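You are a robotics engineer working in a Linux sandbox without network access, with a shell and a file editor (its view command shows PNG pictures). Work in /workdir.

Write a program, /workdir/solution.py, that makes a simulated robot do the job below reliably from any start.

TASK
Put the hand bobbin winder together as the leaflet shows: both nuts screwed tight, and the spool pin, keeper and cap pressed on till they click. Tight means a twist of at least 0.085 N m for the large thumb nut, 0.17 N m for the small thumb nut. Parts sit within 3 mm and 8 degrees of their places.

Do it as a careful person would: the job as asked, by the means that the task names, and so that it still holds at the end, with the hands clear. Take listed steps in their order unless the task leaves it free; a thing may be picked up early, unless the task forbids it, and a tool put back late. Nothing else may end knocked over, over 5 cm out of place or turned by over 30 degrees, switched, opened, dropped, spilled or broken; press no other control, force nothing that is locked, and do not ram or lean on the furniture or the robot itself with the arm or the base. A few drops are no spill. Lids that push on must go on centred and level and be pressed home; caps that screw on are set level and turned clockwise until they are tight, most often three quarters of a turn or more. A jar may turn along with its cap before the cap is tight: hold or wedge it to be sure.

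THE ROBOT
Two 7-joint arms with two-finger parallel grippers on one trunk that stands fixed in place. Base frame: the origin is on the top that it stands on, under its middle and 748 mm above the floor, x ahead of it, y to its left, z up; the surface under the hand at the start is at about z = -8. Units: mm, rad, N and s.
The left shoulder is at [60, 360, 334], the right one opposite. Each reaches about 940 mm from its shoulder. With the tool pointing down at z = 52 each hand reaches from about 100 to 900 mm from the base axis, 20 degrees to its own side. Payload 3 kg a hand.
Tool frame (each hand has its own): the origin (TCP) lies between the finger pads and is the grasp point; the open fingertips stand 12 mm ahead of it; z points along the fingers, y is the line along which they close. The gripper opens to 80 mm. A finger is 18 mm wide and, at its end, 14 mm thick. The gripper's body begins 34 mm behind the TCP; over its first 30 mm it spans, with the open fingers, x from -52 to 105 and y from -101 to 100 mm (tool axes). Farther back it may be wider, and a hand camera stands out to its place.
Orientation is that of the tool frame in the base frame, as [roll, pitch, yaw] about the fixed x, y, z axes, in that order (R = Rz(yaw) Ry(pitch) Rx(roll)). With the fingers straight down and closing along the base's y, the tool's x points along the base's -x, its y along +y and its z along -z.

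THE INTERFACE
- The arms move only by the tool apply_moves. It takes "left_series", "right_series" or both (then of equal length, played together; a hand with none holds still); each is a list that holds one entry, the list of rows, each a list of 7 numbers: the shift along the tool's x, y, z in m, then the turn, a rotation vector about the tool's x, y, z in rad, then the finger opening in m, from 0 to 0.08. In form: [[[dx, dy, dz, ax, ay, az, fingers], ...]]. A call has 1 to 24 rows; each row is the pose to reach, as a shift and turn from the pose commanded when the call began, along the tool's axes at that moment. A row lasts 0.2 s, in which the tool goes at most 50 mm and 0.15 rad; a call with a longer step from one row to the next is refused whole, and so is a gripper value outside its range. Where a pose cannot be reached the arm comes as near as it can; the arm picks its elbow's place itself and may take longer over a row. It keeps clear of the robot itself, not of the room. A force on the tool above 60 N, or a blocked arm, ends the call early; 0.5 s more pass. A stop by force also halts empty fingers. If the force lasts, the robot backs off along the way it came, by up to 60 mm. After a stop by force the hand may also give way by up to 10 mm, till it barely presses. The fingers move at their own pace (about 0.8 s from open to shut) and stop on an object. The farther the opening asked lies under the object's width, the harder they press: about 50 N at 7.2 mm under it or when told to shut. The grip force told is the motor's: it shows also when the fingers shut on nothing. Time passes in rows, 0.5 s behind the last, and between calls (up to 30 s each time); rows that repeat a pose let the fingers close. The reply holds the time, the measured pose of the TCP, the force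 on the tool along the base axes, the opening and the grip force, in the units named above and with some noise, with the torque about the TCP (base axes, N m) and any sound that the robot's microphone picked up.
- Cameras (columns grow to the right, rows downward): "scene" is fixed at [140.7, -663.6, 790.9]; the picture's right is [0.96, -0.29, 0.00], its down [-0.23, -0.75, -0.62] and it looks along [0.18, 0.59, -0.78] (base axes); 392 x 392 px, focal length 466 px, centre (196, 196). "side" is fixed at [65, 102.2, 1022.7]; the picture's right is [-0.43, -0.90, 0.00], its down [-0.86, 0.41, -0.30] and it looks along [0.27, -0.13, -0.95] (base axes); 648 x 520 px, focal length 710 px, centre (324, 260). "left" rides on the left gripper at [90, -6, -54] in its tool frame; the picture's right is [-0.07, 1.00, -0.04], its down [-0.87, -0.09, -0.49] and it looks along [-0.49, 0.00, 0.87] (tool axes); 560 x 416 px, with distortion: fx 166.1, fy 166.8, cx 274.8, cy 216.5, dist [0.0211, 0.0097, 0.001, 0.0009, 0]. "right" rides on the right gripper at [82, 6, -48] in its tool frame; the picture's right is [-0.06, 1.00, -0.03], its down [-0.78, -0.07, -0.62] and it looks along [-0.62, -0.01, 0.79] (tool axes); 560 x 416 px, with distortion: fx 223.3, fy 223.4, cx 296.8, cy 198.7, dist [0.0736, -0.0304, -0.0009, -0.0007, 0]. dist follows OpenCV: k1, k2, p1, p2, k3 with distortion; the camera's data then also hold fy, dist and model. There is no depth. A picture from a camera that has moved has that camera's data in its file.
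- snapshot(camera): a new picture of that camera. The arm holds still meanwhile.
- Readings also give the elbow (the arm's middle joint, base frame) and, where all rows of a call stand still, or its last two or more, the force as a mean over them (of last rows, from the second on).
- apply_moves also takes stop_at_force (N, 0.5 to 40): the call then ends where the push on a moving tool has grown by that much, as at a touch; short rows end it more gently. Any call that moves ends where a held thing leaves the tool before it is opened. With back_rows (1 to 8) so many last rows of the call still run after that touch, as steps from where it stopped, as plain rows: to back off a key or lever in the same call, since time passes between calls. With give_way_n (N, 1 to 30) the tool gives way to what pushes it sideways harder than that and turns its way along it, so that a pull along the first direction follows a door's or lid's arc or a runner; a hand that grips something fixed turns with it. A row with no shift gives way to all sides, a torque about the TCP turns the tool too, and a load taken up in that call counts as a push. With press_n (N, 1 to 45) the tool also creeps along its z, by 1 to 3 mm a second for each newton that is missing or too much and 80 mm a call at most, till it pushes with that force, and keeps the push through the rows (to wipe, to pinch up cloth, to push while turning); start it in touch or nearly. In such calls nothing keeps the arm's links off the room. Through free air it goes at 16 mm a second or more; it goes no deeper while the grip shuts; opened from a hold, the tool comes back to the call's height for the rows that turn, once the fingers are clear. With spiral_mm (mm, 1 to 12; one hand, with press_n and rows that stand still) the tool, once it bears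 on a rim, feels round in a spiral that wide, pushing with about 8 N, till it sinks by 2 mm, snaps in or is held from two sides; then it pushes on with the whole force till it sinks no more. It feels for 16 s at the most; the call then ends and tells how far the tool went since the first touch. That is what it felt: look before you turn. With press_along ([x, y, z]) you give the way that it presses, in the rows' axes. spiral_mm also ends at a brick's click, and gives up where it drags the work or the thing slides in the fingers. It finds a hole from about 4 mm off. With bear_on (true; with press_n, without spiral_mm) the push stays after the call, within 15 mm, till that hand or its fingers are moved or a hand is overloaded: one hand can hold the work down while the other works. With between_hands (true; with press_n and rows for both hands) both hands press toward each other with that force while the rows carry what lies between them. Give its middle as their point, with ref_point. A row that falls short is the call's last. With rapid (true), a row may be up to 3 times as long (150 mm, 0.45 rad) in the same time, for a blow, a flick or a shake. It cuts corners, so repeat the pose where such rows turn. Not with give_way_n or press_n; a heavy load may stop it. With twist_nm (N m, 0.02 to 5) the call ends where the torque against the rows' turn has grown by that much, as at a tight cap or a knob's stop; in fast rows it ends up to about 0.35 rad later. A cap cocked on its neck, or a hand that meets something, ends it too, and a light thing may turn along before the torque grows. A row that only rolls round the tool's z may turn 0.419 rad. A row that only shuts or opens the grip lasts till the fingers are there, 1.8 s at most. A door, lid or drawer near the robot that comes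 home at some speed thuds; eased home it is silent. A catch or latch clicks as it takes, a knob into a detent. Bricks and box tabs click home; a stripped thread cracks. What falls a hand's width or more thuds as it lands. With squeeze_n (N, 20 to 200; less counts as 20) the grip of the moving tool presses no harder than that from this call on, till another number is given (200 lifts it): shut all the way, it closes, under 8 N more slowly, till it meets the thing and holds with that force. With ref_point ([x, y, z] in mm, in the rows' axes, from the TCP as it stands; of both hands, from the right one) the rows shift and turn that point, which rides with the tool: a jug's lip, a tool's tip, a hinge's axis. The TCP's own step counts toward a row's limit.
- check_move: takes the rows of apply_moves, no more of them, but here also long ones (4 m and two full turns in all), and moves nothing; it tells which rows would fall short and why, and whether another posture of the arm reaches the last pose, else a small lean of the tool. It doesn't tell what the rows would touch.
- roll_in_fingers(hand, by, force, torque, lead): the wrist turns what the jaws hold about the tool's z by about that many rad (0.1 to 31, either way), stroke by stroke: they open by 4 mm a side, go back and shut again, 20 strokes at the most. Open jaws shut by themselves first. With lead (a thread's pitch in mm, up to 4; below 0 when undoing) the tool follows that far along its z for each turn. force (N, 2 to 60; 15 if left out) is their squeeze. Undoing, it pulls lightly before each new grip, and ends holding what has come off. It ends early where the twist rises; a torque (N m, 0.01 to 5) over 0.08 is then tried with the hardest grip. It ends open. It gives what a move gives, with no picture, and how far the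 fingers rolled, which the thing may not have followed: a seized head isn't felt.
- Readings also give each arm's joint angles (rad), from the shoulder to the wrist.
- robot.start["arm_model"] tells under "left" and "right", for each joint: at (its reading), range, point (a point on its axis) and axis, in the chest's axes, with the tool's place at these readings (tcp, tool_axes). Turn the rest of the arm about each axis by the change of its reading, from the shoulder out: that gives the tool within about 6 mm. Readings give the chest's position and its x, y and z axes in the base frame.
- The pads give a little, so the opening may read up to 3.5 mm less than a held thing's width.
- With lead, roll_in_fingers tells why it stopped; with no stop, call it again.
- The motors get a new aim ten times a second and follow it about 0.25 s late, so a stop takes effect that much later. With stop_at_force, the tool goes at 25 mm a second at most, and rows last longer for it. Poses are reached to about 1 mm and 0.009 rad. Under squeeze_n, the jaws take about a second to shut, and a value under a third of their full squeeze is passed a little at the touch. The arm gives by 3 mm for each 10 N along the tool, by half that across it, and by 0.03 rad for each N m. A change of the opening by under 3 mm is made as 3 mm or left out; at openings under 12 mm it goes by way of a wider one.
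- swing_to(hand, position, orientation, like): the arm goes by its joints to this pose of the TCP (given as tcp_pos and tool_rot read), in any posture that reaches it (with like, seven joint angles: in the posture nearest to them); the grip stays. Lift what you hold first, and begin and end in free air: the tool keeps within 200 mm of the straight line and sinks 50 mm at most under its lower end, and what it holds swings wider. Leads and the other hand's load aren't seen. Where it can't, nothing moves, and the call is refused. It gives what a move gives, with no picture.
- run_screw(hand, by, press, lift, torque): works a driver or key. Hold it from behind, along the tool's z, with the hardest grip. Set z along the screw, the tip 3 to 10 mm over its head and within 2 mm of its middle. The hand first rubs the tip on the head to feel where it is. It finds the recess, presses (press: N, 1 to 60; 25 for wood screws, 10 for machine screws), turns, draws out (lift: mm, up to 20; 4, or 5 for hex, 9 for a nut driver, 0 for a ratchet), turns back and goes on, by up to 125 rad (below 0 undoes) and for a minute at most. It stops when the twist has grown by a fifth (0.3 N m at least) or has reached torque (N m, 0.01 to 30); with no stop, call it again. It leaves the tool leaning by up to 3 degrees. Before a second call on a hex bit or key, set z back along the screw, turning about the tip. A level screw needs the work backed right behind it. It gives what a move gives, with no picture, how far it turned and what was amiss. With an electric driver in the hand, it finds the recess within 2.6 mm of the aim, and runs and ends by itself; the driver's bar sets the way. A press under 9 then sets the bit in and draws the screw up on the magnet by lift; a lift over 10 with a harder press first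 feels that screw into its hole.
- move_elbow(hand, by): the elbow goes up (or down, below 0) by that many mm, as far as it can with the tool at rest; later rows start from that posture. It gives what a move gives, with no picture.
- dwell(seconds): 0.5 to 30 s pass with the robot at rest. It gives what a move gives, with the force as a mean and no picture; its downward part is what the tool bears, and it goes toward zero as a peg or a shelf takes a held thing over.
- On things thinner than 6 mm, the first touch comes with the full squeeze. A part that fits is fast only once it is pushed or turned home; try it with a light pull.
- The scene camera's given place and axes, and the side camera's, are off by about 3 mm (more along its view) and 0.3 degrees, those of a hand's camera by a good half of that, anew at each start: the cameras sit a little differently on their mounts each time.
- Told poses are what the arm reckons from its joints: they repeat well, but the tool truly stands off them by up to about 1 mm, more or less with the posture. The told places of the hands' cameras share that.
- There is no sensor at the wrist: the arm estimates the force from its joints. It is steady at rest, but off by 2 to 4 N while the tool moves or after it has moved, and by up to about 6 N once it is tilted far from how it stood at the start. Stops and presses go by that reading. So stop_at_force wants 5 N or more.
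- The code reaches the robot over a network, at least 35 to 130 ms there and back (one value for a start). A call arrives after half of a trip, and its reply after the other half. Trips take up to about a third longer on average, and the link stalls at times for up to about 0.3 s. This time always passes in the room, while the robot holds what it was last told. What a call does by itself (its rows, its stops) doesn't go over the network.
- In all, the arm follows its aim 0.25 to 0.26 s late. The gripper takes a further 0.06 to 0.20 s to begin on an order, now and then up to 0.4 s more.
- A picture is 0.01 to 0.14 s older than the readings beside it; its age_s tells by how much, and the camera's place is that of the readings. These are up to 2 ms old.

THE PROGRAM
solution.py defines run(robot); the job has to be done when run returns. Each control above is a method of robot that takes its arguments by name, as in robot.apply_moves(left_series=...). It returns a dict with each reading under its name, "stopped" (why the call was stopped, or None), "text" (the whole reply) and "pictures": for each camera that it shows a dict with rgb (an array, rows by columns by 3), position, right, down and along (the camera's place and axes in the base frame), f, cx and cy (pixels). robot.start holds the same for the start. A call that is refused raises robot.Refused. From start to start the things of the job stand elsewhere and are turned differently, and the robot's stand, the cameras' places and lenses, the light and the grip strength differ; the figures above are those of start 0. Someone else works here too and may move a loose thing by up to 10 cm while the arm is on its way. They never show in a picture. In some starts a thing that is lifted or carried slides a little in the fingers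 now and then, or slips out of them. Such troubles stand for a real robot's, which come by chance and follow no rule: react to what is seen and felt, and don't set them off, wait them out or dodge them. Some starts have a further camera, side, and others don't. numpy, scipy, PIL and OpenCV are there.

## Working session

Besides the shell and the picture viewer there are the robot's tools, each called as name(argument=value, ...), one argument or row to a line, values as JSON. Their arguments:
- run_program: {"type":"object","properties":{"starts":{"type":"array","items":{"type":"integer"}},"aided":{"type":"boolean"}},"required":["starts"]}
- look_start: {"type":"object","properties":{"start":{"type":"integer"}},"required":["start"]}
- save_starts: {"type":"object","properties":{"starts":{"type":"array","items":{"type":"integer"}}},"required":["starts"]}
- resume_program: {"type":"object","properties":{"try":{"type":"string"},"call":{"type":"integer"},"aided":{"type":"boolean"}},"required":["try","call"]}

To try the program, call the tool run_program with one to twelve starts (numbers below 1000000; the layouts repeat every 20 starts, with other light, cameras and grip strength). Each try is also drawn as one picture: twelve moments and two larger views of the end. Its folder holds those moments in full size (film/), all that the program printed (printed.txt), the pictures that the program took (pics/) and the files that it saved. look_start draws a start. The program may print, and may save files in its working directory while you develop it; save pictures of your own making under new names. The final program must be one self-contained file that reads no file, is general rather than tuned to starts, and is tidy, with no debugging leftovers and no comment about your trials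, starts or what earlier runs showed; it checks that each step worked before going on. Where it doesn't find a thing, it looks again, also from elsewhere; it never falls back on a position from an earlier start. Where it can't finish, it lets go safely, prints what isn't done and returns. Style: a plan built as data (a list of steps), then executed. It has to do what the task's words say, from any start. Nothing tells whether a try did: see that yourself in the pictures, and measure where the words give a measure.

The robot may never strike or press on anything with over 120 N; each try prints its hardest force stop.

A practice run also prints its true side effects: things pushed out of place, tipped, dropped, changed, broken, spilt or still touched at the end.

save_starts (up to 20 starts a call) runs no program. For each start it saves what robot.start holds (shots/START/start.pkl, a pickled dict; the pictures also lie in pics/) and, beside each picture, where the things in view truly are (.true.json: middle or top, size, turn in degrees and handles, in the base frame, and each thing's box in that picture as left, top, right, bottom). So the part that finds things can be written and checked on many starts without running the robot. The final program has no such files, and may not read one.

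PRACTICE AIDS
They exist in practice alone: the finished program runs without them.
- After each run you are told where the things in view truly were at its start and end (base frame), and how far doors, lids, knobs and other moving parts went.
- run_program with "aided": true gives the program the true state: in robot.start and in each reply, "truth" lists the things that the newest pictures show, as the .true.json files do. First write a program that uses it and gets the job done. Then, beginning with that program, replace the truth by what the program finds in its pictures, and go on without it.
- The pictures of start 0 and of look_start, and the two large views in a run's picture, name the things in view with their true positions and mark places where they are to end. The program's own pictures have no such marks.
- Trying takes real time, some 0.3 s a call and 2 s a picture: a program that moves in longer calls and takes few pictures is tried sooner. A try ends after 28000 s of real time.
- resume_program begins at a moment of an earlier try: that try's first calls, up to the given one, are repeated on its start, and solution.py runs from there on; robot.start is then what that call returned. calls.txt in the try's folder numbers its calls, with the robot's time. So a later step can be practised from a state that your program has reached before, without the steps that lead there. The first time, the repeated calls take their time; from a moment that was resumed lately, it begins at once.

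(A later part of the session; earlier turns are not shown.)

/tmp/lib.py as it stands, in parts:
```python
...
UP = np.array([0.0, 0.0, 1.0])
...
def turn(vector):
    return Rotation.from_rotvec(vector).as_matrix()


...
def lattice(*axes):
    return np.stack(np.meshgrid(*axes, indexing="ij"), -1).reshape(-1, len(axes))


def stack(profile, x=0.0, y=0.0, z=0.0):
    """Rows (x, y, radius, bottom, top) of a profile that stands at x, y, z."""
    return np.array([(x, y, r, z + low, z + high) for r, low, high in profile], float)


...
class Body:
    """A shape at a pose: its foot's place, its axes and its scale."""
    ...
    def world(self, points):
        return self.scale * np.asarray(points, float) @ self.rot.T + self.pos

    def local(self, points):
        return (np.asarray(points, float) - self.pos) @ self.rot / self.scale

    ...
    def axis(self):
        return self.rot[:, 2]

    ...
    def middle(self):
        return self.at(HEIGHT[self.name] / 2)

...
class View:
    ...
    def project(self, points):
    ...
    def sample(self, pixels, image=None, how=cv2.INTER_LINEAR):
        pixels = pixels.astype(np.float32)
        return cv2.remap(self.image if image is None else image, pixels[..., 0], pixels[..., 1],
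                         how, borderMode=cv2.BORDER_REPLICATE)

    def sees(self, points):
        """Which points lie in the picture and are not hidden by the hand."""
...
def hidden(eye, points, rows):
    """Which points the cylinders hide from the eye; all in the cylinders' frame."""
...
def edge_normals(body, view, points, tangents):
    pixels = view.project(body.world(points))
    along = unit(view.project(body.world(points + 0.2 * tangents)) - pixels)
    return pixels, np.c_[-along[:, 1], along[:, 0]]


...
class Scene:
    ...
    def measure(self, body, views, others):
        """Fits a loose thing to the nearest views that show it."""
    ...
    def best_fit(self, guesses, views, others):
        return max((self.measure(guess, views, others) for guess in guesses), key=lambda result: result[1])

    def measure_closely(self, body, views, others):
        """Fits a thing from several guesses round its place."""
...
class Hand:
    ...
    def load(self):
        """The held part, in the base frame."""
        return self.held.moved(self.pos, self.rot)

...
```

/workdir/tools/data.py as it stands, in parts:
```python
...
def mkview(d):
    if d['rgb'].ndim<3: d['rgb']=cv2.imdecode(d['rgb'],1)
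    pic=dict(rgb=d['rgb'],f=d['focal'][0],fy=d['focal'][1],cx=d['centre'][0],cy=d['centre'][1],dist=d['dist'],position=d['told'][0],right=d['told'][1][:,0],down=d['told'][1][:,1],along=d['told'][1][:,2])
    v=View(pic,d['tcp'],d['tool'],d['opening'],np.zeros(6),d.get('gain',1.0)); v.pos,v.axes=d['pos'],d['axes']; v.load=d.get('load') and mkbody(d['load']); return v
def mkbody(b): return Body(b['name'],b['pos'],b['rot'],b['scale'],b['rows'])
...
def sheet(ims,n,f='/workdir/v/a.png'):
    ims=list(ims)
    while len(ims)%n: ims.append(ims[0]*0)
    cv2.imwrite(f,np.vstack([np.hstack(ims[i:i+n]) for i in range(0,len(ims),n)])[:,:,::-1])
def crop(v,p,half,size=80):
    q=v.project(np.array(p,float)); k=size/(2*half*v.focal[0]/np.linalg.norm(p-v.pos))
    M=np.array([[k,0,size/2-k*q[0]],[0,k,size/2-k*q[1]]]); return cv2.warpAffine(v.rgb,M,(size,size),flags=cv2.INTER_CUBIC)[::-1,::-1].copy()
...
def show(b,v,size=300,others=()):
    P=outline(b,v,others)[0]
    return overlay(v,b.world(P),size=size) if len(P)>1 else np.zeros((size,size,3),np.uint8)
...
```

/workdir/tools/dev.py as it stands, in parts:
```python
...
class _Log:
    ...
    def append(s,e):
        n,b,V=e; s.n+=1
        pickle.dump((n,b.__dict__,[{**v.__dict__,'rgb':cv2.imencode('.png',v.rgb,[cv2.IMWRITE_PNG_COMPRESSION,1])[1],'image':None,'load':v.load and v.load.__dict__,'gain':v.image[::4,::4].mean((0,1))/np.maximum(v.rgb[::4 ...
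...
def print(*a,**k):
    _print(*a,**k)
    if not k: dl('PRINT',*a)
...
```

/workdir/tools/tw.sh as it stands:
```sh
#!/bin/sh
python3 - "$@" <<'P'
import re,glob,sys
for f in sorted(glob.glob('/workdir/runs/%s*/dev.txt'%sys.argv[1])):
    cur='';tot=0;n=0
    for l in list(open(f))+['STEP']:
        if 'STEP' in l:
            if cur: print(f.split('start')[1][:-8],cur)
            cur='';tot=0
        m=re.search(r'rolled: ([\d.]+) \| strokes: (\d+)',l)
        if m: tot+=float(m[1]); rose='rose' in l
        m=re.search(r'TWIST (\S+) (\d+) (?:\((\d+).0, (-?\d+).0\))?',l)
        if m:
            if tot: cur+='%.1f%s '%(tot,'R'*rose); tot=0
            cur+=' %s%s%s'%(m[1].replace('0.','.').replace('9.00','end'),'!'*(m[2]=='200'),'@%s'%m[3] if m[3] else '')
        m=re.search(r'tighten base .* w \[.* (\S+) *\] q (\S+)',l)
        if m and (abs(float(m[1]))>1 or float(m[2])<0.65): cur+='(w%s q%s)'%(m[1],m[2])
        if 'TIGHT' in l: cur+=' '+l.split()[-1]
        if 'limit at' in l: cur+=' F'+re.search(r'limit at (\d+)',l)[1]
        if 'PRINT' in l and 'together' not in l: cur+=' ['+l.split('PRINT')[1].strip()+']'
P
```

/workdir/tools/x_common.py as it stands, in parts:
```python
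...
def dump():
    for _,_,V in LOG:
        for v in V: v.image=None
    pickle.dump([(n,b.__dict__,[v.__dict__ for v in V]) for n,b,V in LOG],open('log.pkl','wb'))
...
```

```bash
cd /workdir; tools/tw.sh 046 | sed 's/\[confirmed.*//'; ./dv 046_start153 "STEP tension spring" | grep -v swing_to | cut -c1-210 | sed '/STEP small/q' | head -70
```

```text
141 37.9R  .06@83 .15@81 .11@78 .12@75 .14@73 .29@72 .35@72 True end@72
141 36.7R  -.07@35 .08@32 .23@29 .25@25 .02@22 .22@19 .16@18 -.01@18 -.11@18 .10@18 .07@18 .12@18 True end@18 
144 35.3R  .01@262(w-0.47 q0.59) .08@260(w0.09 q0.63) .12@257(w0.17 q0.62) .81@256 .23@256 True end@256
144 33.5R  .15@337 .22@331 .26@326 .27@321 True end@321 
146 43.1R  .01@27 .16@24 .05@22 .06@19 .27@19 .35@19 True end@19
146 42.4R  .08@128(w0.42 q0.57) .17@123 .24@118 .30@113(w0.08 q0.63) .18@111(w-0.01 q0.64) .12@110 .10@110 .08@110 .17@110 True end@110 
149 31.5R  .20@20 -.06@16 .09@14 .38@14 True end@14
149 36.2R  .11@340 .24@335 .31@329 .37@325 True end@325 
150 46.1R  .07@159 .05@156 .14@153 .35@151(w0.07 q0.62) .68@151 True end@151
150  [tension spring: it slipped out of the fingers]
150 33.6R  .09@14 .05@8 .19@3 .27@359 .29@355 True end@355 
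153 33.4R  .02@8 .14@5 .01@2 .11@0 .28@0 .34@0 True end@0
153  [tension spring: it lay on its side and has to be stood up first] [tension spring: it lay on its side and has to be stood up first] [tension spring: it does not go down on its post]
153 43.1R  .11@351 .16@345 .13@339 .19@338 .08@338 .21@338 .27@338 .17@338 .08@338 .12@338 .19@338 .10@338 .14@338 .24@338 True end@338 
155 38.3R  -.01@355 -.01@355 .00@355 .00@355 -.05@355 -.01@355 .00@355 .00@355 .01@355 -.01@355 .00@355 -.02@355 .01@355 .01@355 .01!@355 .00!@355 -.01!@355 -.01!@355 -.01!@355 .00!@355 -.01!@355 .00!@355 .01!@355 .01!@355(w0.01 q0.63) .00!@355 .00!@355 False end@355 [large thumb nut: it did not get tight] .09@351 .06@348 .15@346 .17@346 .44@346 True end@346
155 31.2R  .05@224 .18@218 .19@213 .25@209 .30@207 .13@206 -.01@206 True end@206 
158 36.4R  .06@309 .48@308 .52@308 True end@308
158 36.7R  .17@93 .20@88 .36@85 .32@82 True end@82 
 802 #441 STEP tension spring
 813 #450 follow 54 tension spring [456.78 453.42 14.47] [1.28 0.28 -1.15] ax [-1. -0.03 -0.05] q 0.51 TRUE-est [-2.1 -0.7 -1.3] tilt 0
 813 #450 stance left [455.76 453.62 20.78] [0.03 0.3 0. ] cost 2.6
 822 #455 left {'squeeze_n': 20} [455.7,454.0,20.7] F [1.1,1.9,0.2] M -0.02 w 13.7 
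 822 #455 held [-7.35 -0. 9.52] tilt -1.330
 823 #456 PRINT tension spring: it lay on its side and has to be stood up first
 839 #462 left [455.5,-116.0,20.7] F [-0.3,0.5,0.9] M 0.11 w 13.7 stopped by force
 866 #477 follow 55 tension spring [455.58 -115.55 12.21] GONE
 872 #483 follow 56 tension spring [455.58 -115.55 12.21] [89.7 23.09 -0.89] ax [-0.11 -0.99 0. ] q 0.66 TRUE-est [-2.3 0.5 0.7] tilt 90
 916 #517 stock 57 2 of 2 [('humb nut',493,-313,11),('n spring',539,-92,12)]
 937 #527 follow 58 tension spring [539.4 -91.68 11.98] [7.32 -1.32 -1.76] ax [-1. 0. 0.04] q 0.47 TRUE-est [-3.7 1. 1.8] tilt 90
 937 #527 stance left [543.45 -92.99 20.78] [-0. 0.3 0. ] cost 4.7
 950 #533 left {'squeeze_n': 20} [543.2,-92.8,20.6] F [0.7,1.6,1.0] M 0.04 w 15.1 
 950 #533 held [-7.29 -0. 13.46] tilt -1.227
 952 #534 PRINT tension spring: it lay on its side and has to be stood up first
 966 #539 left [456.1,-117.6,20.5] F [-0.9,-0.5,1.0] M -0.01 w 15.1 stopped by force
 993 #554 follow 59 tension spring [456.45 -114.47 12.21] [-1.8 0.87 -9.41] ax [-0.05 -1. -0.01] q 0.60 TRUE-est [0.4 4.6 9.2] tilt 90
1038 #589 stock 60 2 of 2 [('humb nut',493,-313,11),('n spring',455,-110,12)]
1058 #599 follow 61 tension spring [454.61 -110.42 11.99] [-0.74 0.51 -0.53] ax [0. 0. 1.] q 0.53 TRUE-est [1.1 0.9 0.5] tilt 90
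1058 #599 stance left [453.87 -109.92 18.87] [-1.86 -0. 0. ] cost 2.2
1071 #605 left {'squeeze_n': 20} [453.8,-109.7,19.3] F [0.4,0.0,0.1] M 0.13 w 15.1 
1071 #605 held [-0.26 0. 15.29] tilt -0.005
1077 #610 INHAND true-kin (tool) [2.7 -0.3 -0.5] tilt 90 kin 0
1078 #612 INHAND true-kin (tool) [2.6 -0.4 -0.5] tilt 90 kin 0
1078 #612 fit 62 locate_base base d [0.29 -0.36 -0.58] w [0. 0. 0.17] q 0.84 s 0.9581
1078 #612 sight_load 63 [0. 0. 0.]
1093 #620 left [322.6,142.6,88.6] F [0.8,0.3,1.4] M -0.01 w 15.1 stopped by force
1093 #621 INHAND true-kin (tool) [2.6 -0.4 -1.2] tilt 90 kin 0
1093 #621 sight_load 64 [-0.02 -0. 2.54]
1095 #622 left {'press_n': 12} [322.7,142.5,88.4] F [-0.4,-0.5,12.2] M -0.02 w 15.1 
1097 #623 left {'press_n': 12} [322.8,142.6,88.4] F [-0.1,-0.4,12.2] M -0.03 w 15.1 
1101 #627 INHAND true-kin (tool) [2.7 -0.8 -4. ] tilt 90 kin 0
1102 #629 INHAND true-kin (tool) [2.6 0. -3.5] tilt 90 kin 0
1102 #629 fit 65 locate_base base d [0.26 -0.07 -0.11] w [0. 0. 0.06] q 0.82 s 0.9587
1102 #629 sight_load 66 [0. 0. 0.]
1117 #637 left [323.3,143.0,88.4] F [0.6,0.6,-0.3] M 0.05 w 15.1 stopped by force
1117 #638 INHAND true-kin (tool) [2.2 -0.1 -4. ] tilt 90 kin 0
1117 #638 sight_load 67 [0. 0. 0.]
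1119 #639 left {'press_n': 12} [323.3,142.8,88.3] F [0.0,3.1,13.7] M 0.05 w 15.1 
1121 #640 left {'press_n': 12} [323.2,142.9,88.3] F [2.5,-0.9,9.6] M 0.06 w 15.1 
1125 #644 INHAND true-kin (tool) [2. -1. -3.7] tilt 90 kin 0
1126 #646 INHAND true-kin (tool) [2. -0.4 -3.6] tilt 90 kin 0
1126 #646 fit 68 locate_base base d [-0.14 -0.18 -0.08] w [0. 0. -0.15] q 0.82 s 0.9594
1126 #646 sight_load 69 [0. 0. 0.]
1141 #654 left [323.2,142.2,87.9] F [0.2,0.9,0.3] M 0.19 w 15.1 stopped by force
1141 #655 INHAND true-kin (tool) [2.2 -1. -4.5] tilt 90 kin 0
1141 #655 sight_load 70 [0. 0. 0.]
1143 #656 left {'press_n': 12} [323.3,142.2,87.8] F [-1.8,0.2,13.7] M 0.18 w 15.1 
1145 #657 left {'press_n': 12} [323.3,142.3,87.8] F [-1.9,0.6,13.9] M 0.19 w 15.1 
1148 #659 PRINT tension spring: it does not go down on its post
1159 #664 left [339.0,-194.7,18.5] F [0.5,-0.4,1.4] M 0.0 w 15.1 stopped by force
1186 #680 follow 71 tension spring [338.99 -194.82 12.21] [-0.28 0.17 0.08] ax [0. 0. 1.] q 0.56 TRUE-est [0.3 2.7 -0.3] tilt 90
1186 #680 stance right [338.82 -194.22 20.92] [1.32 -0.15 0. ] cost 3.1
1194 #684 right {'squeeze_n': 20} [338.6,-194.3,20.2] F [-2.9,-0.7,-1.2] M 0.06 w 15.1 
1194 #684 held [-1.99 -0. 15.23] tilt -0.150
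1201 #689 INHAND true-kin (tool) [-1.8 -0.4 -0.2] tilt 90 kin 0
1202 #691 INHAND true-kin (tool) [-2.2 -0. 0.6] tilt 90 kin 0
1202 #691 fit 72 locate_base base d [-0.74 0.87 -0.79] w [0. 0. -0.03] q 0.92 s 0.9559
1202 #691 sight_load 73 [0. 0. 0.]
1208 #694 right [321.8,143.1,90.0] F [-2.5,-0.2,0.9] M 0.07 w 15.1 stopped by force
1208 #695 INHAND true-kin (tool) [-2. -0.7 -0.2] tilt 90 kin 0
1208 #695 sight_load 74 [0. 0. 0.]
1216 #696 right {'press_n': 8,'spiral_mm': 4} [317.2,150.6,62.9] F [-1.0,-1.1,0.5] M -0.02 w 15.1 the right tool went since the first touch: [-5.0,7.1,-27.1] | stopped in row 6 (right hand): it sank and bears a
1216 #696 lowered [-88.07 -38.84 45.85] rest 44.6 [1.87 -0.15 -0. ]
1224 #703 fit 75 locate_base base d [-0.15 0.04 -0.03] w [0. 0. -0.08] q 0.91 s 0.9554
1224 #703 fit 76 <genexpr> tension spring d [-2.24 0.91 0.11] w [0. 0. 0.] q 0.45 TRUE-est [-4.1 9.2 1.1] tilt 90
1224 #703 STEP small thumb nut
```

```bash
cd /workdir && ./dv 046_start155 "STEP large" | grep -v "strokes: 2 *$" | cut -c1-200 | sed -n '6,26p'; sed -n '/STEP large/,/TIGHT/p' runs/046_start155/dev.txt | grep "200" | sed -n '2,5p' | cut -c1-200; ./py <<'E'
L=load('046_start153')
ims=[]
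for i in (54,56,58,59,61,71):
    n,b,V=L[i]
    ims+=[crop(v,b.middle,18,150) for v in V[-3:]]
sheet(ims,6)
E
```

```text
 183 #109 stance left [234.84 -387.66 14.87] [-3.13 -0. 0. ] cost 2.5
 192 #114 left {'squeeze_n': 200.0} [234.5,-387.8,15.4] F [-2.2,0.9,0.4] M 0.04 w 26.3 
 192 #114 held [0.37 -0. 15.35] tilt 0.002
 200 #118 swing_to left [274.1,-148.2,136.0] F [-2.1,0.2,0.1] M 0.07 w 26.3 
 201 #120 INHAND true-kin (tool) [1.5 0.3 -1.2] tilt 0 kin 0
 202 #122 INHAND true-kin (tool) [1.5 0. -1.7] tilt 0 kin 0
 202 #122 fit 9 locate_base base d [-0.35 -0.69 -0.71] w [0. 0. -0.24] q 0.89 s 0.9387
 202 #122 sight_load 10 [0. 0. 0.]
 210 #126 left [291.5,-92.3,84.2] F [-0.1,-0.7,-1.0] M -0.06 w 26.3 stopped by force
 210 #126 lowered [50.76 3.5 72.78] rest 73 [-1.88 0.01 -0. ]
 388 #159 roll_in_fingers left [291.5,-90.8,81.1] F [-0.1,-0.4,-1.0] M 0.12 w 40.9 fingers rolled: 2.286 | strokes: 3 | stopped: the twist at the wrist rose to the torque asked for
 393 #163 swing_to left [283.0,-150.8,121.1] F [-0.5,-0.7,-0.8] M 0.04 w 79.7 
 394 #166 fit 11 locate_base base d [-0.48 0.61 -0.66] w [0. 0. -0.24] q 0.90 s 0.9405
 394 #166 fit 12 <genexpr> large thumb nut d [0.12 0.25 2.03] w [0. 0. 0.] q 0.75 TRUE-est [-0.7 -0.4 -0.1] tilt 0
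 406 #176 fit 13 locate_base base d [0.14 -0.27 0.46] w [0. 0. 0.14] q 0.90 s 0.9403
 406 #176 fit 14 <genexpr> large thumb nut d [0.2 0.38 1.56] w [0. 0. 0.] q 0.79 TRUE-est [-1. -0.3 -0.1] tilt 0
 414 #179 swing_to left [359.8,620.1,290.1] F [-1.7,0.0,0.9] M 0.03 w 79.9 
 416 #180 swing_to left [359.8,620.0,290.3] F [-1.6,0.4,-0.1] M 0.18 w 79.9 
 421 #182 swing_to left [360.0,620.6,290.2] F [-1.4,0.7,0.3] M -0.08 w 0.0 
 427 #184 swing_to left [278.6,58.1,136.0] F [-1.5,0.9,-0.1] M 0.14 w 0.0 
 432 #186 left [278.2,59.0,34.9] F [-2.7,-0.4,0.2] M 0.01 w 0.0 stopped by force
 200 #118     swing_to left  [274.1, -148.2, 136.0] F [-2.1, 0.2, 0.1] M 0.07 w 26.3 
 453 #200     off aim right [  0.38 -11.17  14.24] [ 292.2 -102.3   95.2] [2.04 0.   0.  ] [ 0.31 -0.01  0.53  2.89  0.05  0.26 -1.23]
 538 #271     apply_moves right {'squeeze_n': 200} [292.3, -102.4, 96.1] F [-1.8, -0.6, 1.1] M 0.15 w 0.0 
 541 #273   TWIST 0.01 200 (355.0, -96.0)
```

View /workdir/v/a.png

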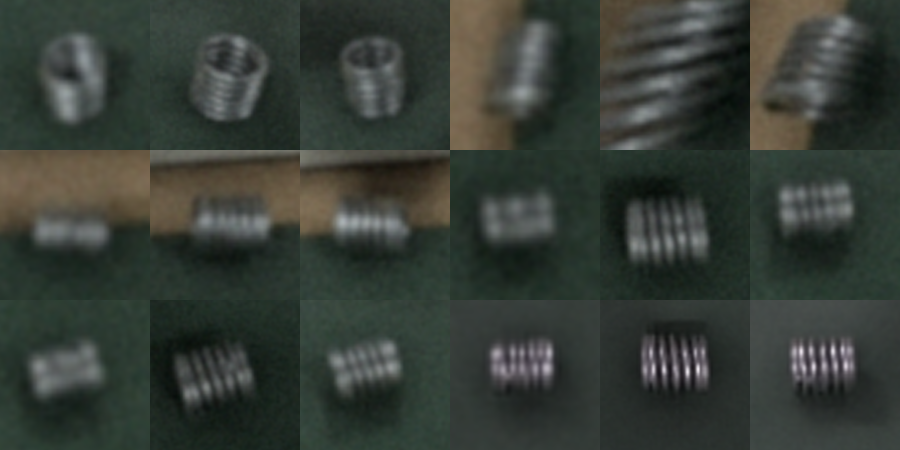

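```bash
cd /workdir && sed -n '13,156p' src/b_vision.py
```

```text
class View:
    """A hand camera's picture, with the camera's and the hand's pose."""

    def __init__(self, picture, tcp, tool, opening, mount_error, gain=1.0, load=None):
        self.rgb = picture["rgb"]
        self.image = (self.rgb * gain).astype(np.float32)
        self.focal = np.array([picture["f"], picture.get("fy", picture["f"])])
        self.centre = np.array([picture["cx"], picture["cy"]])
        self.dist = np.array(picture.get("dist", np.zeros(5)), float)
        self.tcp, self.tool, self.opening, self.load = tcp, tool, opening, load
        u, _, vt = np.linalg.svd(np.array([picture[k] for k in ("right", "down", "along")]).T)
        self.told = np.array(picture["position"], float), u @ vt
        self.correct(mount_error)

    def correct(self, mount_error):
        """The error is a shift in the tool frame and a turn in hundredths of a radian."""
        self.pos = self.told[0] + self.tool @ mount_error[:3]
        self.axes = self.told[1] @ turn(mount_error[3:] / 100)

    def project(self, points):
        d = (points - self.pos) @ self.axes
        depth = np.maximum(d[..., 2], 1e-3)
        x, y = d[..., 0] / depth, d[..., 1] / depth
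        k1, k2, p1, p2, k3 = self.dist
        r2 = np.minimum(x * x + y * y, 3.5)
        k = 1 + r2 * (k1 + r2 * (k2 + r2 * k3))
        bent = [x * k + 2 * p1 * x * y + p2 * (r2 + 2 * x * x),
                y * k + 2 * p2 * x * y + p1 * (r2 + 2 * y * y)]
        return np.clip(np.stack(bent, -1) * self.focal + self.centre, -1e4, 1e4)

    def sample(self, pixels, image=None, how=cv2.INTER_LINEAR):
        pixels = pixels.astype(np.float32)
        return cv2.remap(self.image if image is None else image, pixels[..., 0], pixels[..., 1],
                         how, borderMode=cv2.BORDER_REPLICATE)

    def sees(self, points):
        """Which points lie in the picture and are not hidden by the hand."""
        pixels = self.project(points)
        size = np.array(self.rgb.shape[1::-1])
        seen = ((pixels > 3) & (pixels < size - 4)).all(-1)
        seen &= unit(points - self.pos) @ self.axes[:, 2] > 0.48
        eye = (self.pos - self.tcp) @ self.tool
        rays = (points - self.pos) @ self.tool + 1e-9
        for low, high in hand_boxes(self.opening):
            a, b = (low - 1.3 - eye) / rays, (high + 1.3 - eye) / rays
            enter, leave = np.minimum(a, b).max(-1), np.maximum(a, b).min(-1)
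            seen &= ~((enter < leave) & (enter < 1) & (leave > 0))
        return seen


def hidden(eye, points, rows):
    """Which points the cylinders hide from the eye; all in the cylinders' frame."""
    ray = eye - points + 1e-9
    covered = np.zeros(len(points), bool)
    a = (ray[:, :2] ** 2).sum(1)
    for x, y, r, low, high in rows[rows[:, 4] > rows[:, 3]]:
        off = points[:, :2] - (x, y)
        b = (off * ray[:, :2]).sum(1)
        root = np.sqrt(np.maximum(b * b - a * ((off ** 2).sum(1) - (r - 0.15) ** 2), 0))
        u, w = (low + 0.05 - points[:, 2]) / ray[:, 2], (high - 0.05 - points[:, 2]) / ray[:, 2]
        enter = np.maximum((-b - root) / a, np.minimum(u, w))
        leave = np.minimum((-b + root) / a, np.maximum(u, w))
        covered |= (enter < leave) & (leave > 0) & (enter < 1)
    return covered


def plate_rim(step=4.0):
    """Points and tangents round the top of the base plate."""
    half = np.array(PLATE_HALF)
    points, tangents = [], []
    for quarter in range(4):
        out = np.round([np.cos(quarter * np.pi / 2), np.sin(quarter * np.pi / 2)])
        along = np.array([-out[1], out[0]])
        reach = abs(along @ half) - PLATE_CORNER
        for t in np.arange(-reach, reach, step):
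            points.append([*(out * half + t * along), PLATE_TOP])
            tangents.append([*along, 0])
        for angle in (quarter + np.linspace(0.1, 0.9, 5)) * np.pi / 2:
            out = np.array([np.cos(angle), np.sin(angle)])
            points.append([*(np.sign(out) * (half - PLATE_CORNER) + PLATE_CORNER * out), PLATE_TOP])
            tangents.append([-out[1], out[0], 0])
    return np.array(points), np.array(tangents)


PLATE_RIM = plate_rim()


def outline(body, view, others=()):
    """Points and tangents, in the body's frame, of those of its edges that the view shows."""
    eye = body.local(view.pos)
    points, tangents = ([PLATE_RIM[0]], [PLATE_RIM[1]]) if body.name == "base" else ([], [])
    for x, y, r, low, high in body.rows:
        distance = np.linalg.norm(eye - (x, y, high))
        step = 2.5 * distance / view.focal[0]
        angle = np.linspace(0, 2 * np.pi, int(np.clip(2 * np.pi * r / step, 8, 90)), endpoint=False)
        for z in {low, high}:
            points.append(np.c_[x + r * np.cos(angle), y + r * np.sin(angle), np.full_like(angle, z)])
            tangents.append(np.c_[-np.sin(angle), np.cos(angle), np.zeros_like(angle)])
        aside = np.hypot(eye[0] - x, eye[1] - y)
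        count = int((high - low) / step * aside / distance)
        if aside > r and count:
            z = low + (np.arange(count) + 0.5) / count * (high - low)
            for side in (1, -1):
                a = np.arctan2(eye[1] - y, eye[0] - x) + side * np.arccos(r / aside)
                points.append(np.c_[np.tile([x + r * np.cos(a), y + r * np.sin(a)], (count, 1)), z])
                tangents.append(np.tile(UP, (count, 1)))
    points, tangents = np.vstack(points), np.vstack(tangents)
    placed = body.world(points)
    seen = view.sees(placed) & ~hidden(eye, points, body.rows)
    for other in [*others, view.load] if view.load and view.load.name != body.name else others:
        seen &= ~hidden(other.local(view.pos), other.local(placed), other.rows)
    return points[seen], tangents[seen]


def edge_normals(body, view, points, tangents):
    pixels = view.project(body.world(points))
    along = unit(view.project(body.world(points + 0.2 * tangents)) - pixels)
    return pixels, np.c_[-along[:, 1], along[:, 0]]


def find_edges(view, pixels, normals, reach):
    """For each pixel, how far along its normal the picture has an edge, and how clear it is."""
    steps = np.arange(-reach - 1.5, reach + 1.51, 0.5)
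    line = pixels[:, None] + steps[None, :, None] * normals[:, None]
    along = (normals[:, ::-1] * (1, -1))[:, None]
    colour = sum(view.sample(line + k * along, how=cv2.INTER_CUBIC) for k in (-1, 0, 1)) / 3
    slope = np.linalg.norm(colour[:, 2:] - colour[:, :-2], axis=-1)
    slope /= colour.mean((1, 2))[:, None] + 40
    before, here, after, steps = slope[:, :-2], slope[:, 1:-1], slope[:, 2:], steps[2:-2]
    merit = ((here >= before) & (here > after)) * np.sqrt(here) * np.exp(-0.72 * (steps / reach) ** 2)
    best = np.arange(len(pixels)), merit.argmax(1)
    bend = np.minimum(before[best] - 2 * here[best] + after[best], -1e-9)
    offset = steps[best[1]] + np.clip(0.25 * (before[best] - after[best]) / bend, -0.25, 0.25)
    return offset, np.clip((here[best] - 0.025) / 0.09, 0, 1) * (merit[best] > 0)


def shifted(body, change):
    """The body after a shift, a turn about its middle (rad / 100) and a growth (percent)."""
    middle = np.array([0, 0, (body.rows[:, 3].min() + body.rows[:, 4].max()) / 2])
    rot = turn(change[3:6] / 100) @ body.rot
    pos = body.world(middle) + change[:3] - body.scale * rot @ middle
    return replace(body, pos=pos, rot=rot, scale=body.scale * (1 + change[6] / 100))
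```

```bash
cd /workdir && ./py <<'E'
out=[]
for r in sorted(glob.glob('/workdir/runs/0[234]*/log.pkl')):
    if r[14:17]<'022': continue
    L=load(os.path.dirname(r))
    for i,e in enumerate(L.E):
        if e[0]=='follow tension spring': out.append((r[14:-8],i,e))
pickle.dump(out,open('/workdir/v/springs.pkl','wb'))
print(len(out),[(r,i) for r,i,e in out if e[1]['rot'][2,2]<0.9 or sum(x[0]==r for x in out)>1])
E
```

```text
57 [('030_start101', 62), ('030_start101', 66), ('030_start101', 68), ('030_start101', 71), ('030_start101', 72), ('030_start101', 82), ('030_start101', 84), ('030_start102', 82), ('030_start102', 88), ('030_start106', 104), ('030_start106', 110), ('046_start150', 49), ('046_start150', 51), ('046_start153', 54), ('046_start153', 55), ('046_start153', 56), ('046_start153', 58), ('046_start153', 59), ('046_start153', 61), ('046_start153', 71)]
```

```bash
cd /workdir && ./py <<'E'
S=pickle.load(open('/workdir/v/springs.pkl','rb')); ims=[]
for k,(r,i,e) in enumerate(S):
    b=mkbody(e[1]); v=mkview(dict(e[2][-1])); im=crop(v,b.middle,15,96); im=(255*(im/255.)**0.7).astype(np.uint8); cv2.putText(im,str(k),(2,12),0,0.4,(255,255,0)); ims.append(im)
sheet(ims,12)
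E
```

```text
(no output)
```

View /workdir/v/a.png

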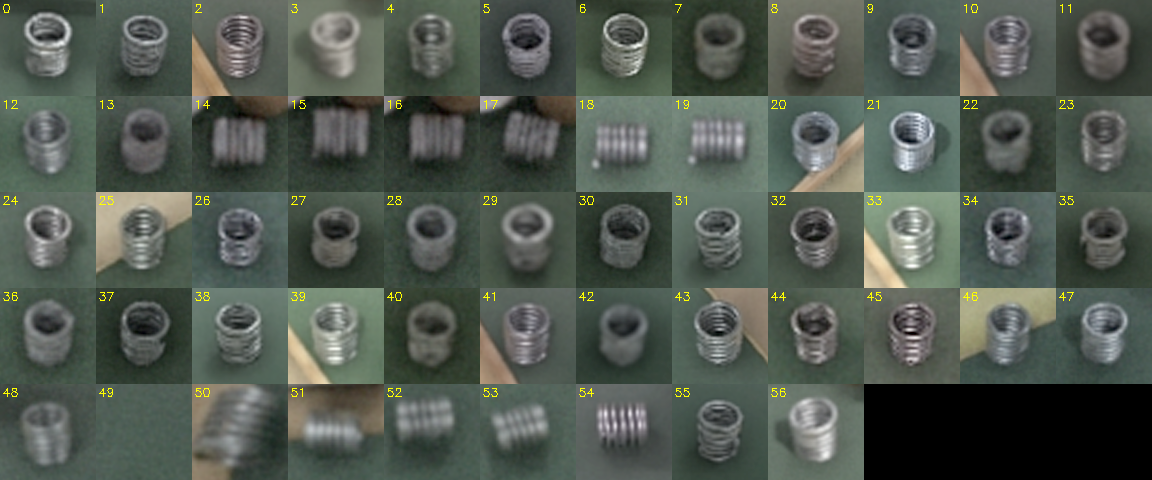

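```bash
cd /workdir && cat > /tmp/sp1.py <<'E'
from multiprocessing import Pool
S=pickle.load(open('/workdir/v/springs.pkl','rb'))
sc=pickle.load(open('/workdir/v/scenes/0.pkl','rb')); sc.mounted=[]
def one(k):
    r,i,e=S[k]; b=mkbody(e[1]); V=[mkview(dict(v)) for v in e[2]]
    m=b.middle.copy()
    if k==52: m+=(0.4,4.6,9.2)
    if k in(48,): m+=(-2,-0.7,-1.3)
    if k==51: m+=(-3.7,1,1.8)
    u=Body(b.name,m-7.8*b.scale*UP,np.eye(3),b.scale)
    U=sc.measure_closely(u,V,[]) if 0 else sc.best_fit([replace(u,pos=u.pos+[*o,0]) for o in [(0,0),*lattice((-2.5,2.5),(-2.5,2.5))]],V,[])
    Ls=[]
    for h in np.arange(0,np.pi,np.pi/10):
        rot=turn([0,0,h])@turn([0,np.pi/2,0]); Ls.append(sc.measure(Body(b.name,m-8.5*b.scale*rot[:,2],rot,b.scale),V,[]))
    return U,Ls
with Pool(2) as p: R=p.map(one,range(len(S)))
pickle.dump(R,open('/workdir/v/springfits.pkl','wb'))
E
./py < /tmp/sp1.py; cat > /tmp/sp2.py <<'E'
S=pickle.load(open('/workdir/v/springs.pkl','rb')); R=pickle.load(open('/workdir/v/springfits.pkl','rb'))
def ribbing(body, views):
    angle, height = lattice(np.arange(0, 2 * np.pi, 0.15), np.arange(2.3, 15, 0.5)).T
    out = np.c_[np.cos(angle), np.sin(angle), 0 * angle]
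    points, across, along = 6.6 * out + np.outer(height, UP), 1e-9, 1e-9
    for view in views:
        eye = body.local(view.pos)
        seen = view.sees(body.world(points)) & ~hidden(eye, points, stack([(6.2,3.5,13.5)]))
        if seen.any():
            pixels, normals = edge_normals(body, view, points[seen], np.cross(UP, out[seen]))
            a, b = ((np.diff(view.sample(np.array([pixels - way / 2, pixels + way / 2])).sum(-1), axis=0)**2).sum() for way in (normals, normals[:, ::-1] * (1, -1)))
            across += a; along += b
    return across / (across + along)
for k,((r,i,e),(U,Ls)) in enumerate(zip(S,R)):
    V=[mkview(dict(v)) for v in e[2]]
    ru=ribbing(U[0],V); rl=[ribbing(b,V) for b,q in Ls]; j=np.argmax([a+q for a,(b,q) in zip(rl,Ls)])
    print(k,'L' if 14<=k<=19 or 50<=k<=54 else ' ','U q%.2f r%.2f | L q%.2f r%.2f h%d | maxq %.2f maxr %.2f'%(U[1],ru,Ls[j][1],rl[j],np.degrees(np.arctan2(*Ls[j][0].axis[1::-1]))%180,max(q for b,q in Ls),max(rl)))
E
./py < /tmp/sp2.py | paste - - | sed 's/0\././g'
```

```text
0   U q.78 r.81 | L q.52 r.63 h51 | maxq .59 maxr .64	1   U q.89 r.81 | L q.67 r.63 h66 | maxq .78 maxr .63
2   U q.85 r.74 | L q.65 r.56 h138 | maxq .65 maxr .62	3   U q.66 r.83 | L q.42 r.59 h86 | maxq .48 maxr .59
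4   U q.86 r.79 | L q.71 r.49 h138 | maxq .71 maxr .53	5   U q.92 r.81 | L q.70 r.61 h144 | maxq .70 maxr .66
6   U q.79 r.82 | L q.55 r.63 h57 | maxq .59 maxr .63	7   U q.81 r.75 | L q.64 r.64 h125 | maxq .64 maxr .68
8   U q.85 r.74 | L q.74 r.53 h57 | maxq .75 maxr .54	9   U q.83 r.81 | L q.69 r.51 h144 | maxq .69 maxr .53
10   U q.80 r.79 | L q.58 r.61 h141 | maxq .61 maxr .61	11   U q.80 r.82 | L q.56 r.62 h50 | maxq .63 maxr .62
12   U q.80 r.77 | L q.57 r.53 h40 | maxq .61 maxr .53	13   U q.64 r.87 | L q.53 r.54 h119 | maxq .54 maxr .58
14 L U q.51 r.64 | L q.74 r.49 h113 | maxq .74 maxr .57	15 L U q.52 r.77 | L q.76 r.53 h113 | maxq .76 maxr .57
16 L U q.50 r.68 | L q.63 r.56 h114 | maxq .67 maxr .57	17 L U q.50 r.76 | L q.61 r.56 h12 | maxq .67 maxr .58
18 L U q.42 r.75 | L q.60 r.57 h7 | maxq .62 maxr .57	19 L U q.47 r.51 | L q.58 r.54 h179 | maxq .65 maxr .58
20   U q.80 r.80 | L q.67 r.47 h150 | maxq .67 maxr .58	21   U q.78 r.79 | L q.55 r.58 h7 | maxq .60 maxr .58
22   U q.75 r.85 | L q.72 r.55 h97 | maxq .72 maxr .61	23   U q.84 r.74 | L q.66 r.47 h148 | maxq .66 maxr .52
24   U q.84 r.76 | L q.61 r.52 h30 | maxq .63 maxr .55	25   U q.78 r.72 | L q.68 r.59 h5 | maxq .68 maxr .60
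26   U q.83 r.82 | L q.68 r.54 h45 | maxq .74 maxr .54	27   U q.87 r.84 | L q.61 r.56 h114 | maxq .61 maxr .56
28   U q.80 r.86 | L q.64 r.56 h137 | maxq .69 maxr .56	29   U q.79 r.84 | L q.60 r.54 h108 | maxq .60 maxr .57
30   U q.90 r.78 | L q.69 r.61 h119 | maxq .69 maxr .66	31   U q.92 r.72 | L q.76 r.58 h79 | maxq .76 maxr .60
32   U q.77 r.82 | L q.63 r.53 h148 | maxq .63 maxr .54	33   U q.82 r.75 | L q.55 r.64 h151 | maxq .64 maxr .64
34   U q.88 r.81 | L q.81 r.46 h136 | maxq .81 maxr .52	35   U q.88 r.82 | L q.52 r.58 h109 | maxq .59 maxr .58
36   U q.71 r.87 | L q.57 r.61 h157 | maxq .63 maxr .62	37   U q.93 r.74 | L q.62 r.67 h136 | maxq .67 maxr .67
38   U q.91 r.74 | L q.80 r.59 h79 | maxq .80 maxr .59	39   U q.81 r.77 | L q.59 r.56 h136 | maxq .67 maxr .61
40   U q.75 r.79 | L q.69 r.63 h167 | maxq .69 maxr .65	41   U q.80 r.75 | L q.58 r.61 h140 | maxq .64 maxr .61
42   U q.76 r.85 | L q.57 r.58 h106 | maxq .57 maxr .58	43   U q.83 r.84 | L q.69 r.48 h177 | maxq .69 maxr .57
44   U q.87 r.74 | L q.71 r.54 h149 | maxq .71 maxr .54	45   U q.87 r.72 | L q.68 r.50 h53 | maxq .72 maxr .53
46   U q.76 r.65 | L q.63 r.54 h153 | maxq .63 maxr .60	47   U q.77 r.84 | L q.58 r.59 h76 | maxq .59 maxr .61
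48   U q.73 r.67 | L q.67 r.57 h1 | maxq .67 maxr .65	49   U q.39 r.59 | L q.38 r.56 h173 | maxq .47 maxr .56
50 L U q.45 r.57 | L q.55 r.51 h82 | maxq .56 maxr .61	51 L U q.46 r.54 | L q.53 r.55 h162 | maxq .53 maxr .57
52 L U q.48 r.43 | L q.68 r.44 h174 | maxq .68 maxr .51	53 L U q.53 r.70 | L q.55 r.58 h78 | maxq .55 maxr .58
54 L U q.56 r.57 | L q.61 r.71 h172 | maxq .61 maxr .71	55   U q.90 r.78 | L q.70 r.70 h85 | maxq .71 maxr .70
56   U q.75 r.75 | L q.57 r.51 h161 | maxq .57 maxr .62	
```

```bash
cd /workdir && grep -m1 stock runs/046_start153/dev.txt | cut -c1-600; cat > /tmp/sp2.py <<'E'
S=pickle.load(open('/workdir/v/springs.pkl','rb')); R=pickle.load(open('/workdir/v/springfits.pkl','rb'))
def ribbing(body, views):
    tot=0
    for view in views:
        eye = body.local(view.pos); a0=np.arctan2(eye[1],eye[0])
        angle, height = np.meshgrid(a0+np.linspace(-0.8,0.8,9), np.arange(2.5, 14.6, 0.75))
        p=body.world(np.stack([7*np.cos(angle),7*np.sin(angle),height],-1))
        g=view.sample(view.project(p)).sum(-1).mean(1)
        tot+=np.median(abs(g[4:]-2*g[2:-2]+g[:-4]))/g.mean()
    return tot
ims=[]
for k,((r,i,e),(U,Ls)) in enumerate(zip(S,R)):
  if 14<=k<=19 or 50<=k<=54:
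    V=[mkview(dict(v)) for v in e[2]]
    print(k,' '.join('%d:%.0f/%.0f'%(np.degrees(np.arctan2(*b.axis[1::-1]))%180,100*q,100*ribbing(b,V[-2:])) for b,q in Ls))
    b=max(Ls,key=lambda x:x[1])[0]; ims+=[show(b,V[-2],150)]
sheet(ims,6)
E
./py < /tmp/sp2.py
```

```text
  93 #64 stock 2 11 of 11 [('nk wheel', 487, -124, 18), ('m bobbin', 480, 369, 11), ('n keeper', 414, -283, 11), ('humb nut', 493, -313, 11), ('ion disc', 378, 385, 19), ('ion disc', 381, 318, 19), ('humb nut', 315, -299, 12), (' spindle', 443, 152, 35), ('n spring', 457, 453, 14, 'L'), ('holder', 480, 332, 14), ('holder', 384, 251, 14)]
14 19:63/43 21:62/47 27:63/47 38:57/23 75:54/11 97:48/11 113:74/13 113:71/12 134:49/8 174:48/14
15 178:42/15 19:67/27 23:69/39 45:47/13 67:42/14 111:69/10 113:76/9 113:74/10 142:47/8 161:38/9
16 16:67/30 21:61/31 27:63/36 32:52/30 68:43/9 109:58/11 114:61/11 114:63/10 140:47/9 162:39/17
17 5:47/22 12:61/25 31:57/48 49:49/19 78:45/18 97:51/13 114:67/15 120:58/17 135:44/11 165:42/17
18 2:60/68 7:60/75 38:49/19 58:49/12 79:53/24 83:62/34 97:46/20 117:39/9 149:40/25 161:54/18
19 179:58/66 10:54/53 40:39/19 65:46/13 80:56/24 87:65/26 103:45/11 133:44/15 146:47/16 163:51/26
50 4:43/14 9:45/14 30:43/17 50:41/24 79:56/83 82:55/75 110:45/24 130:39/8 150:42/7 164:44/8
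51 0:44/13 11:41/10 27:47/5 56:51/6 72:53/9 86:51/10 111:51/8 138:47/8 155:47/10 162:53/11
52 175:63/55 16:49/14 31:47/10 62:45/5 78:54/19 82:54/24 103:46/10 129:40/12 151:52/13 174:68/57
53 8:50/52 17:51/10 48:47/6 72:48/19 78:55/27 88:44/16 96:51/7 123:49/16 161:51/21 174:55/55
54 172:61/159 179:51/73 42:39/19 62:44/14 66:48/15 80:51/15 97:46/16 123:43/31 148:51/37 151:52/47
```

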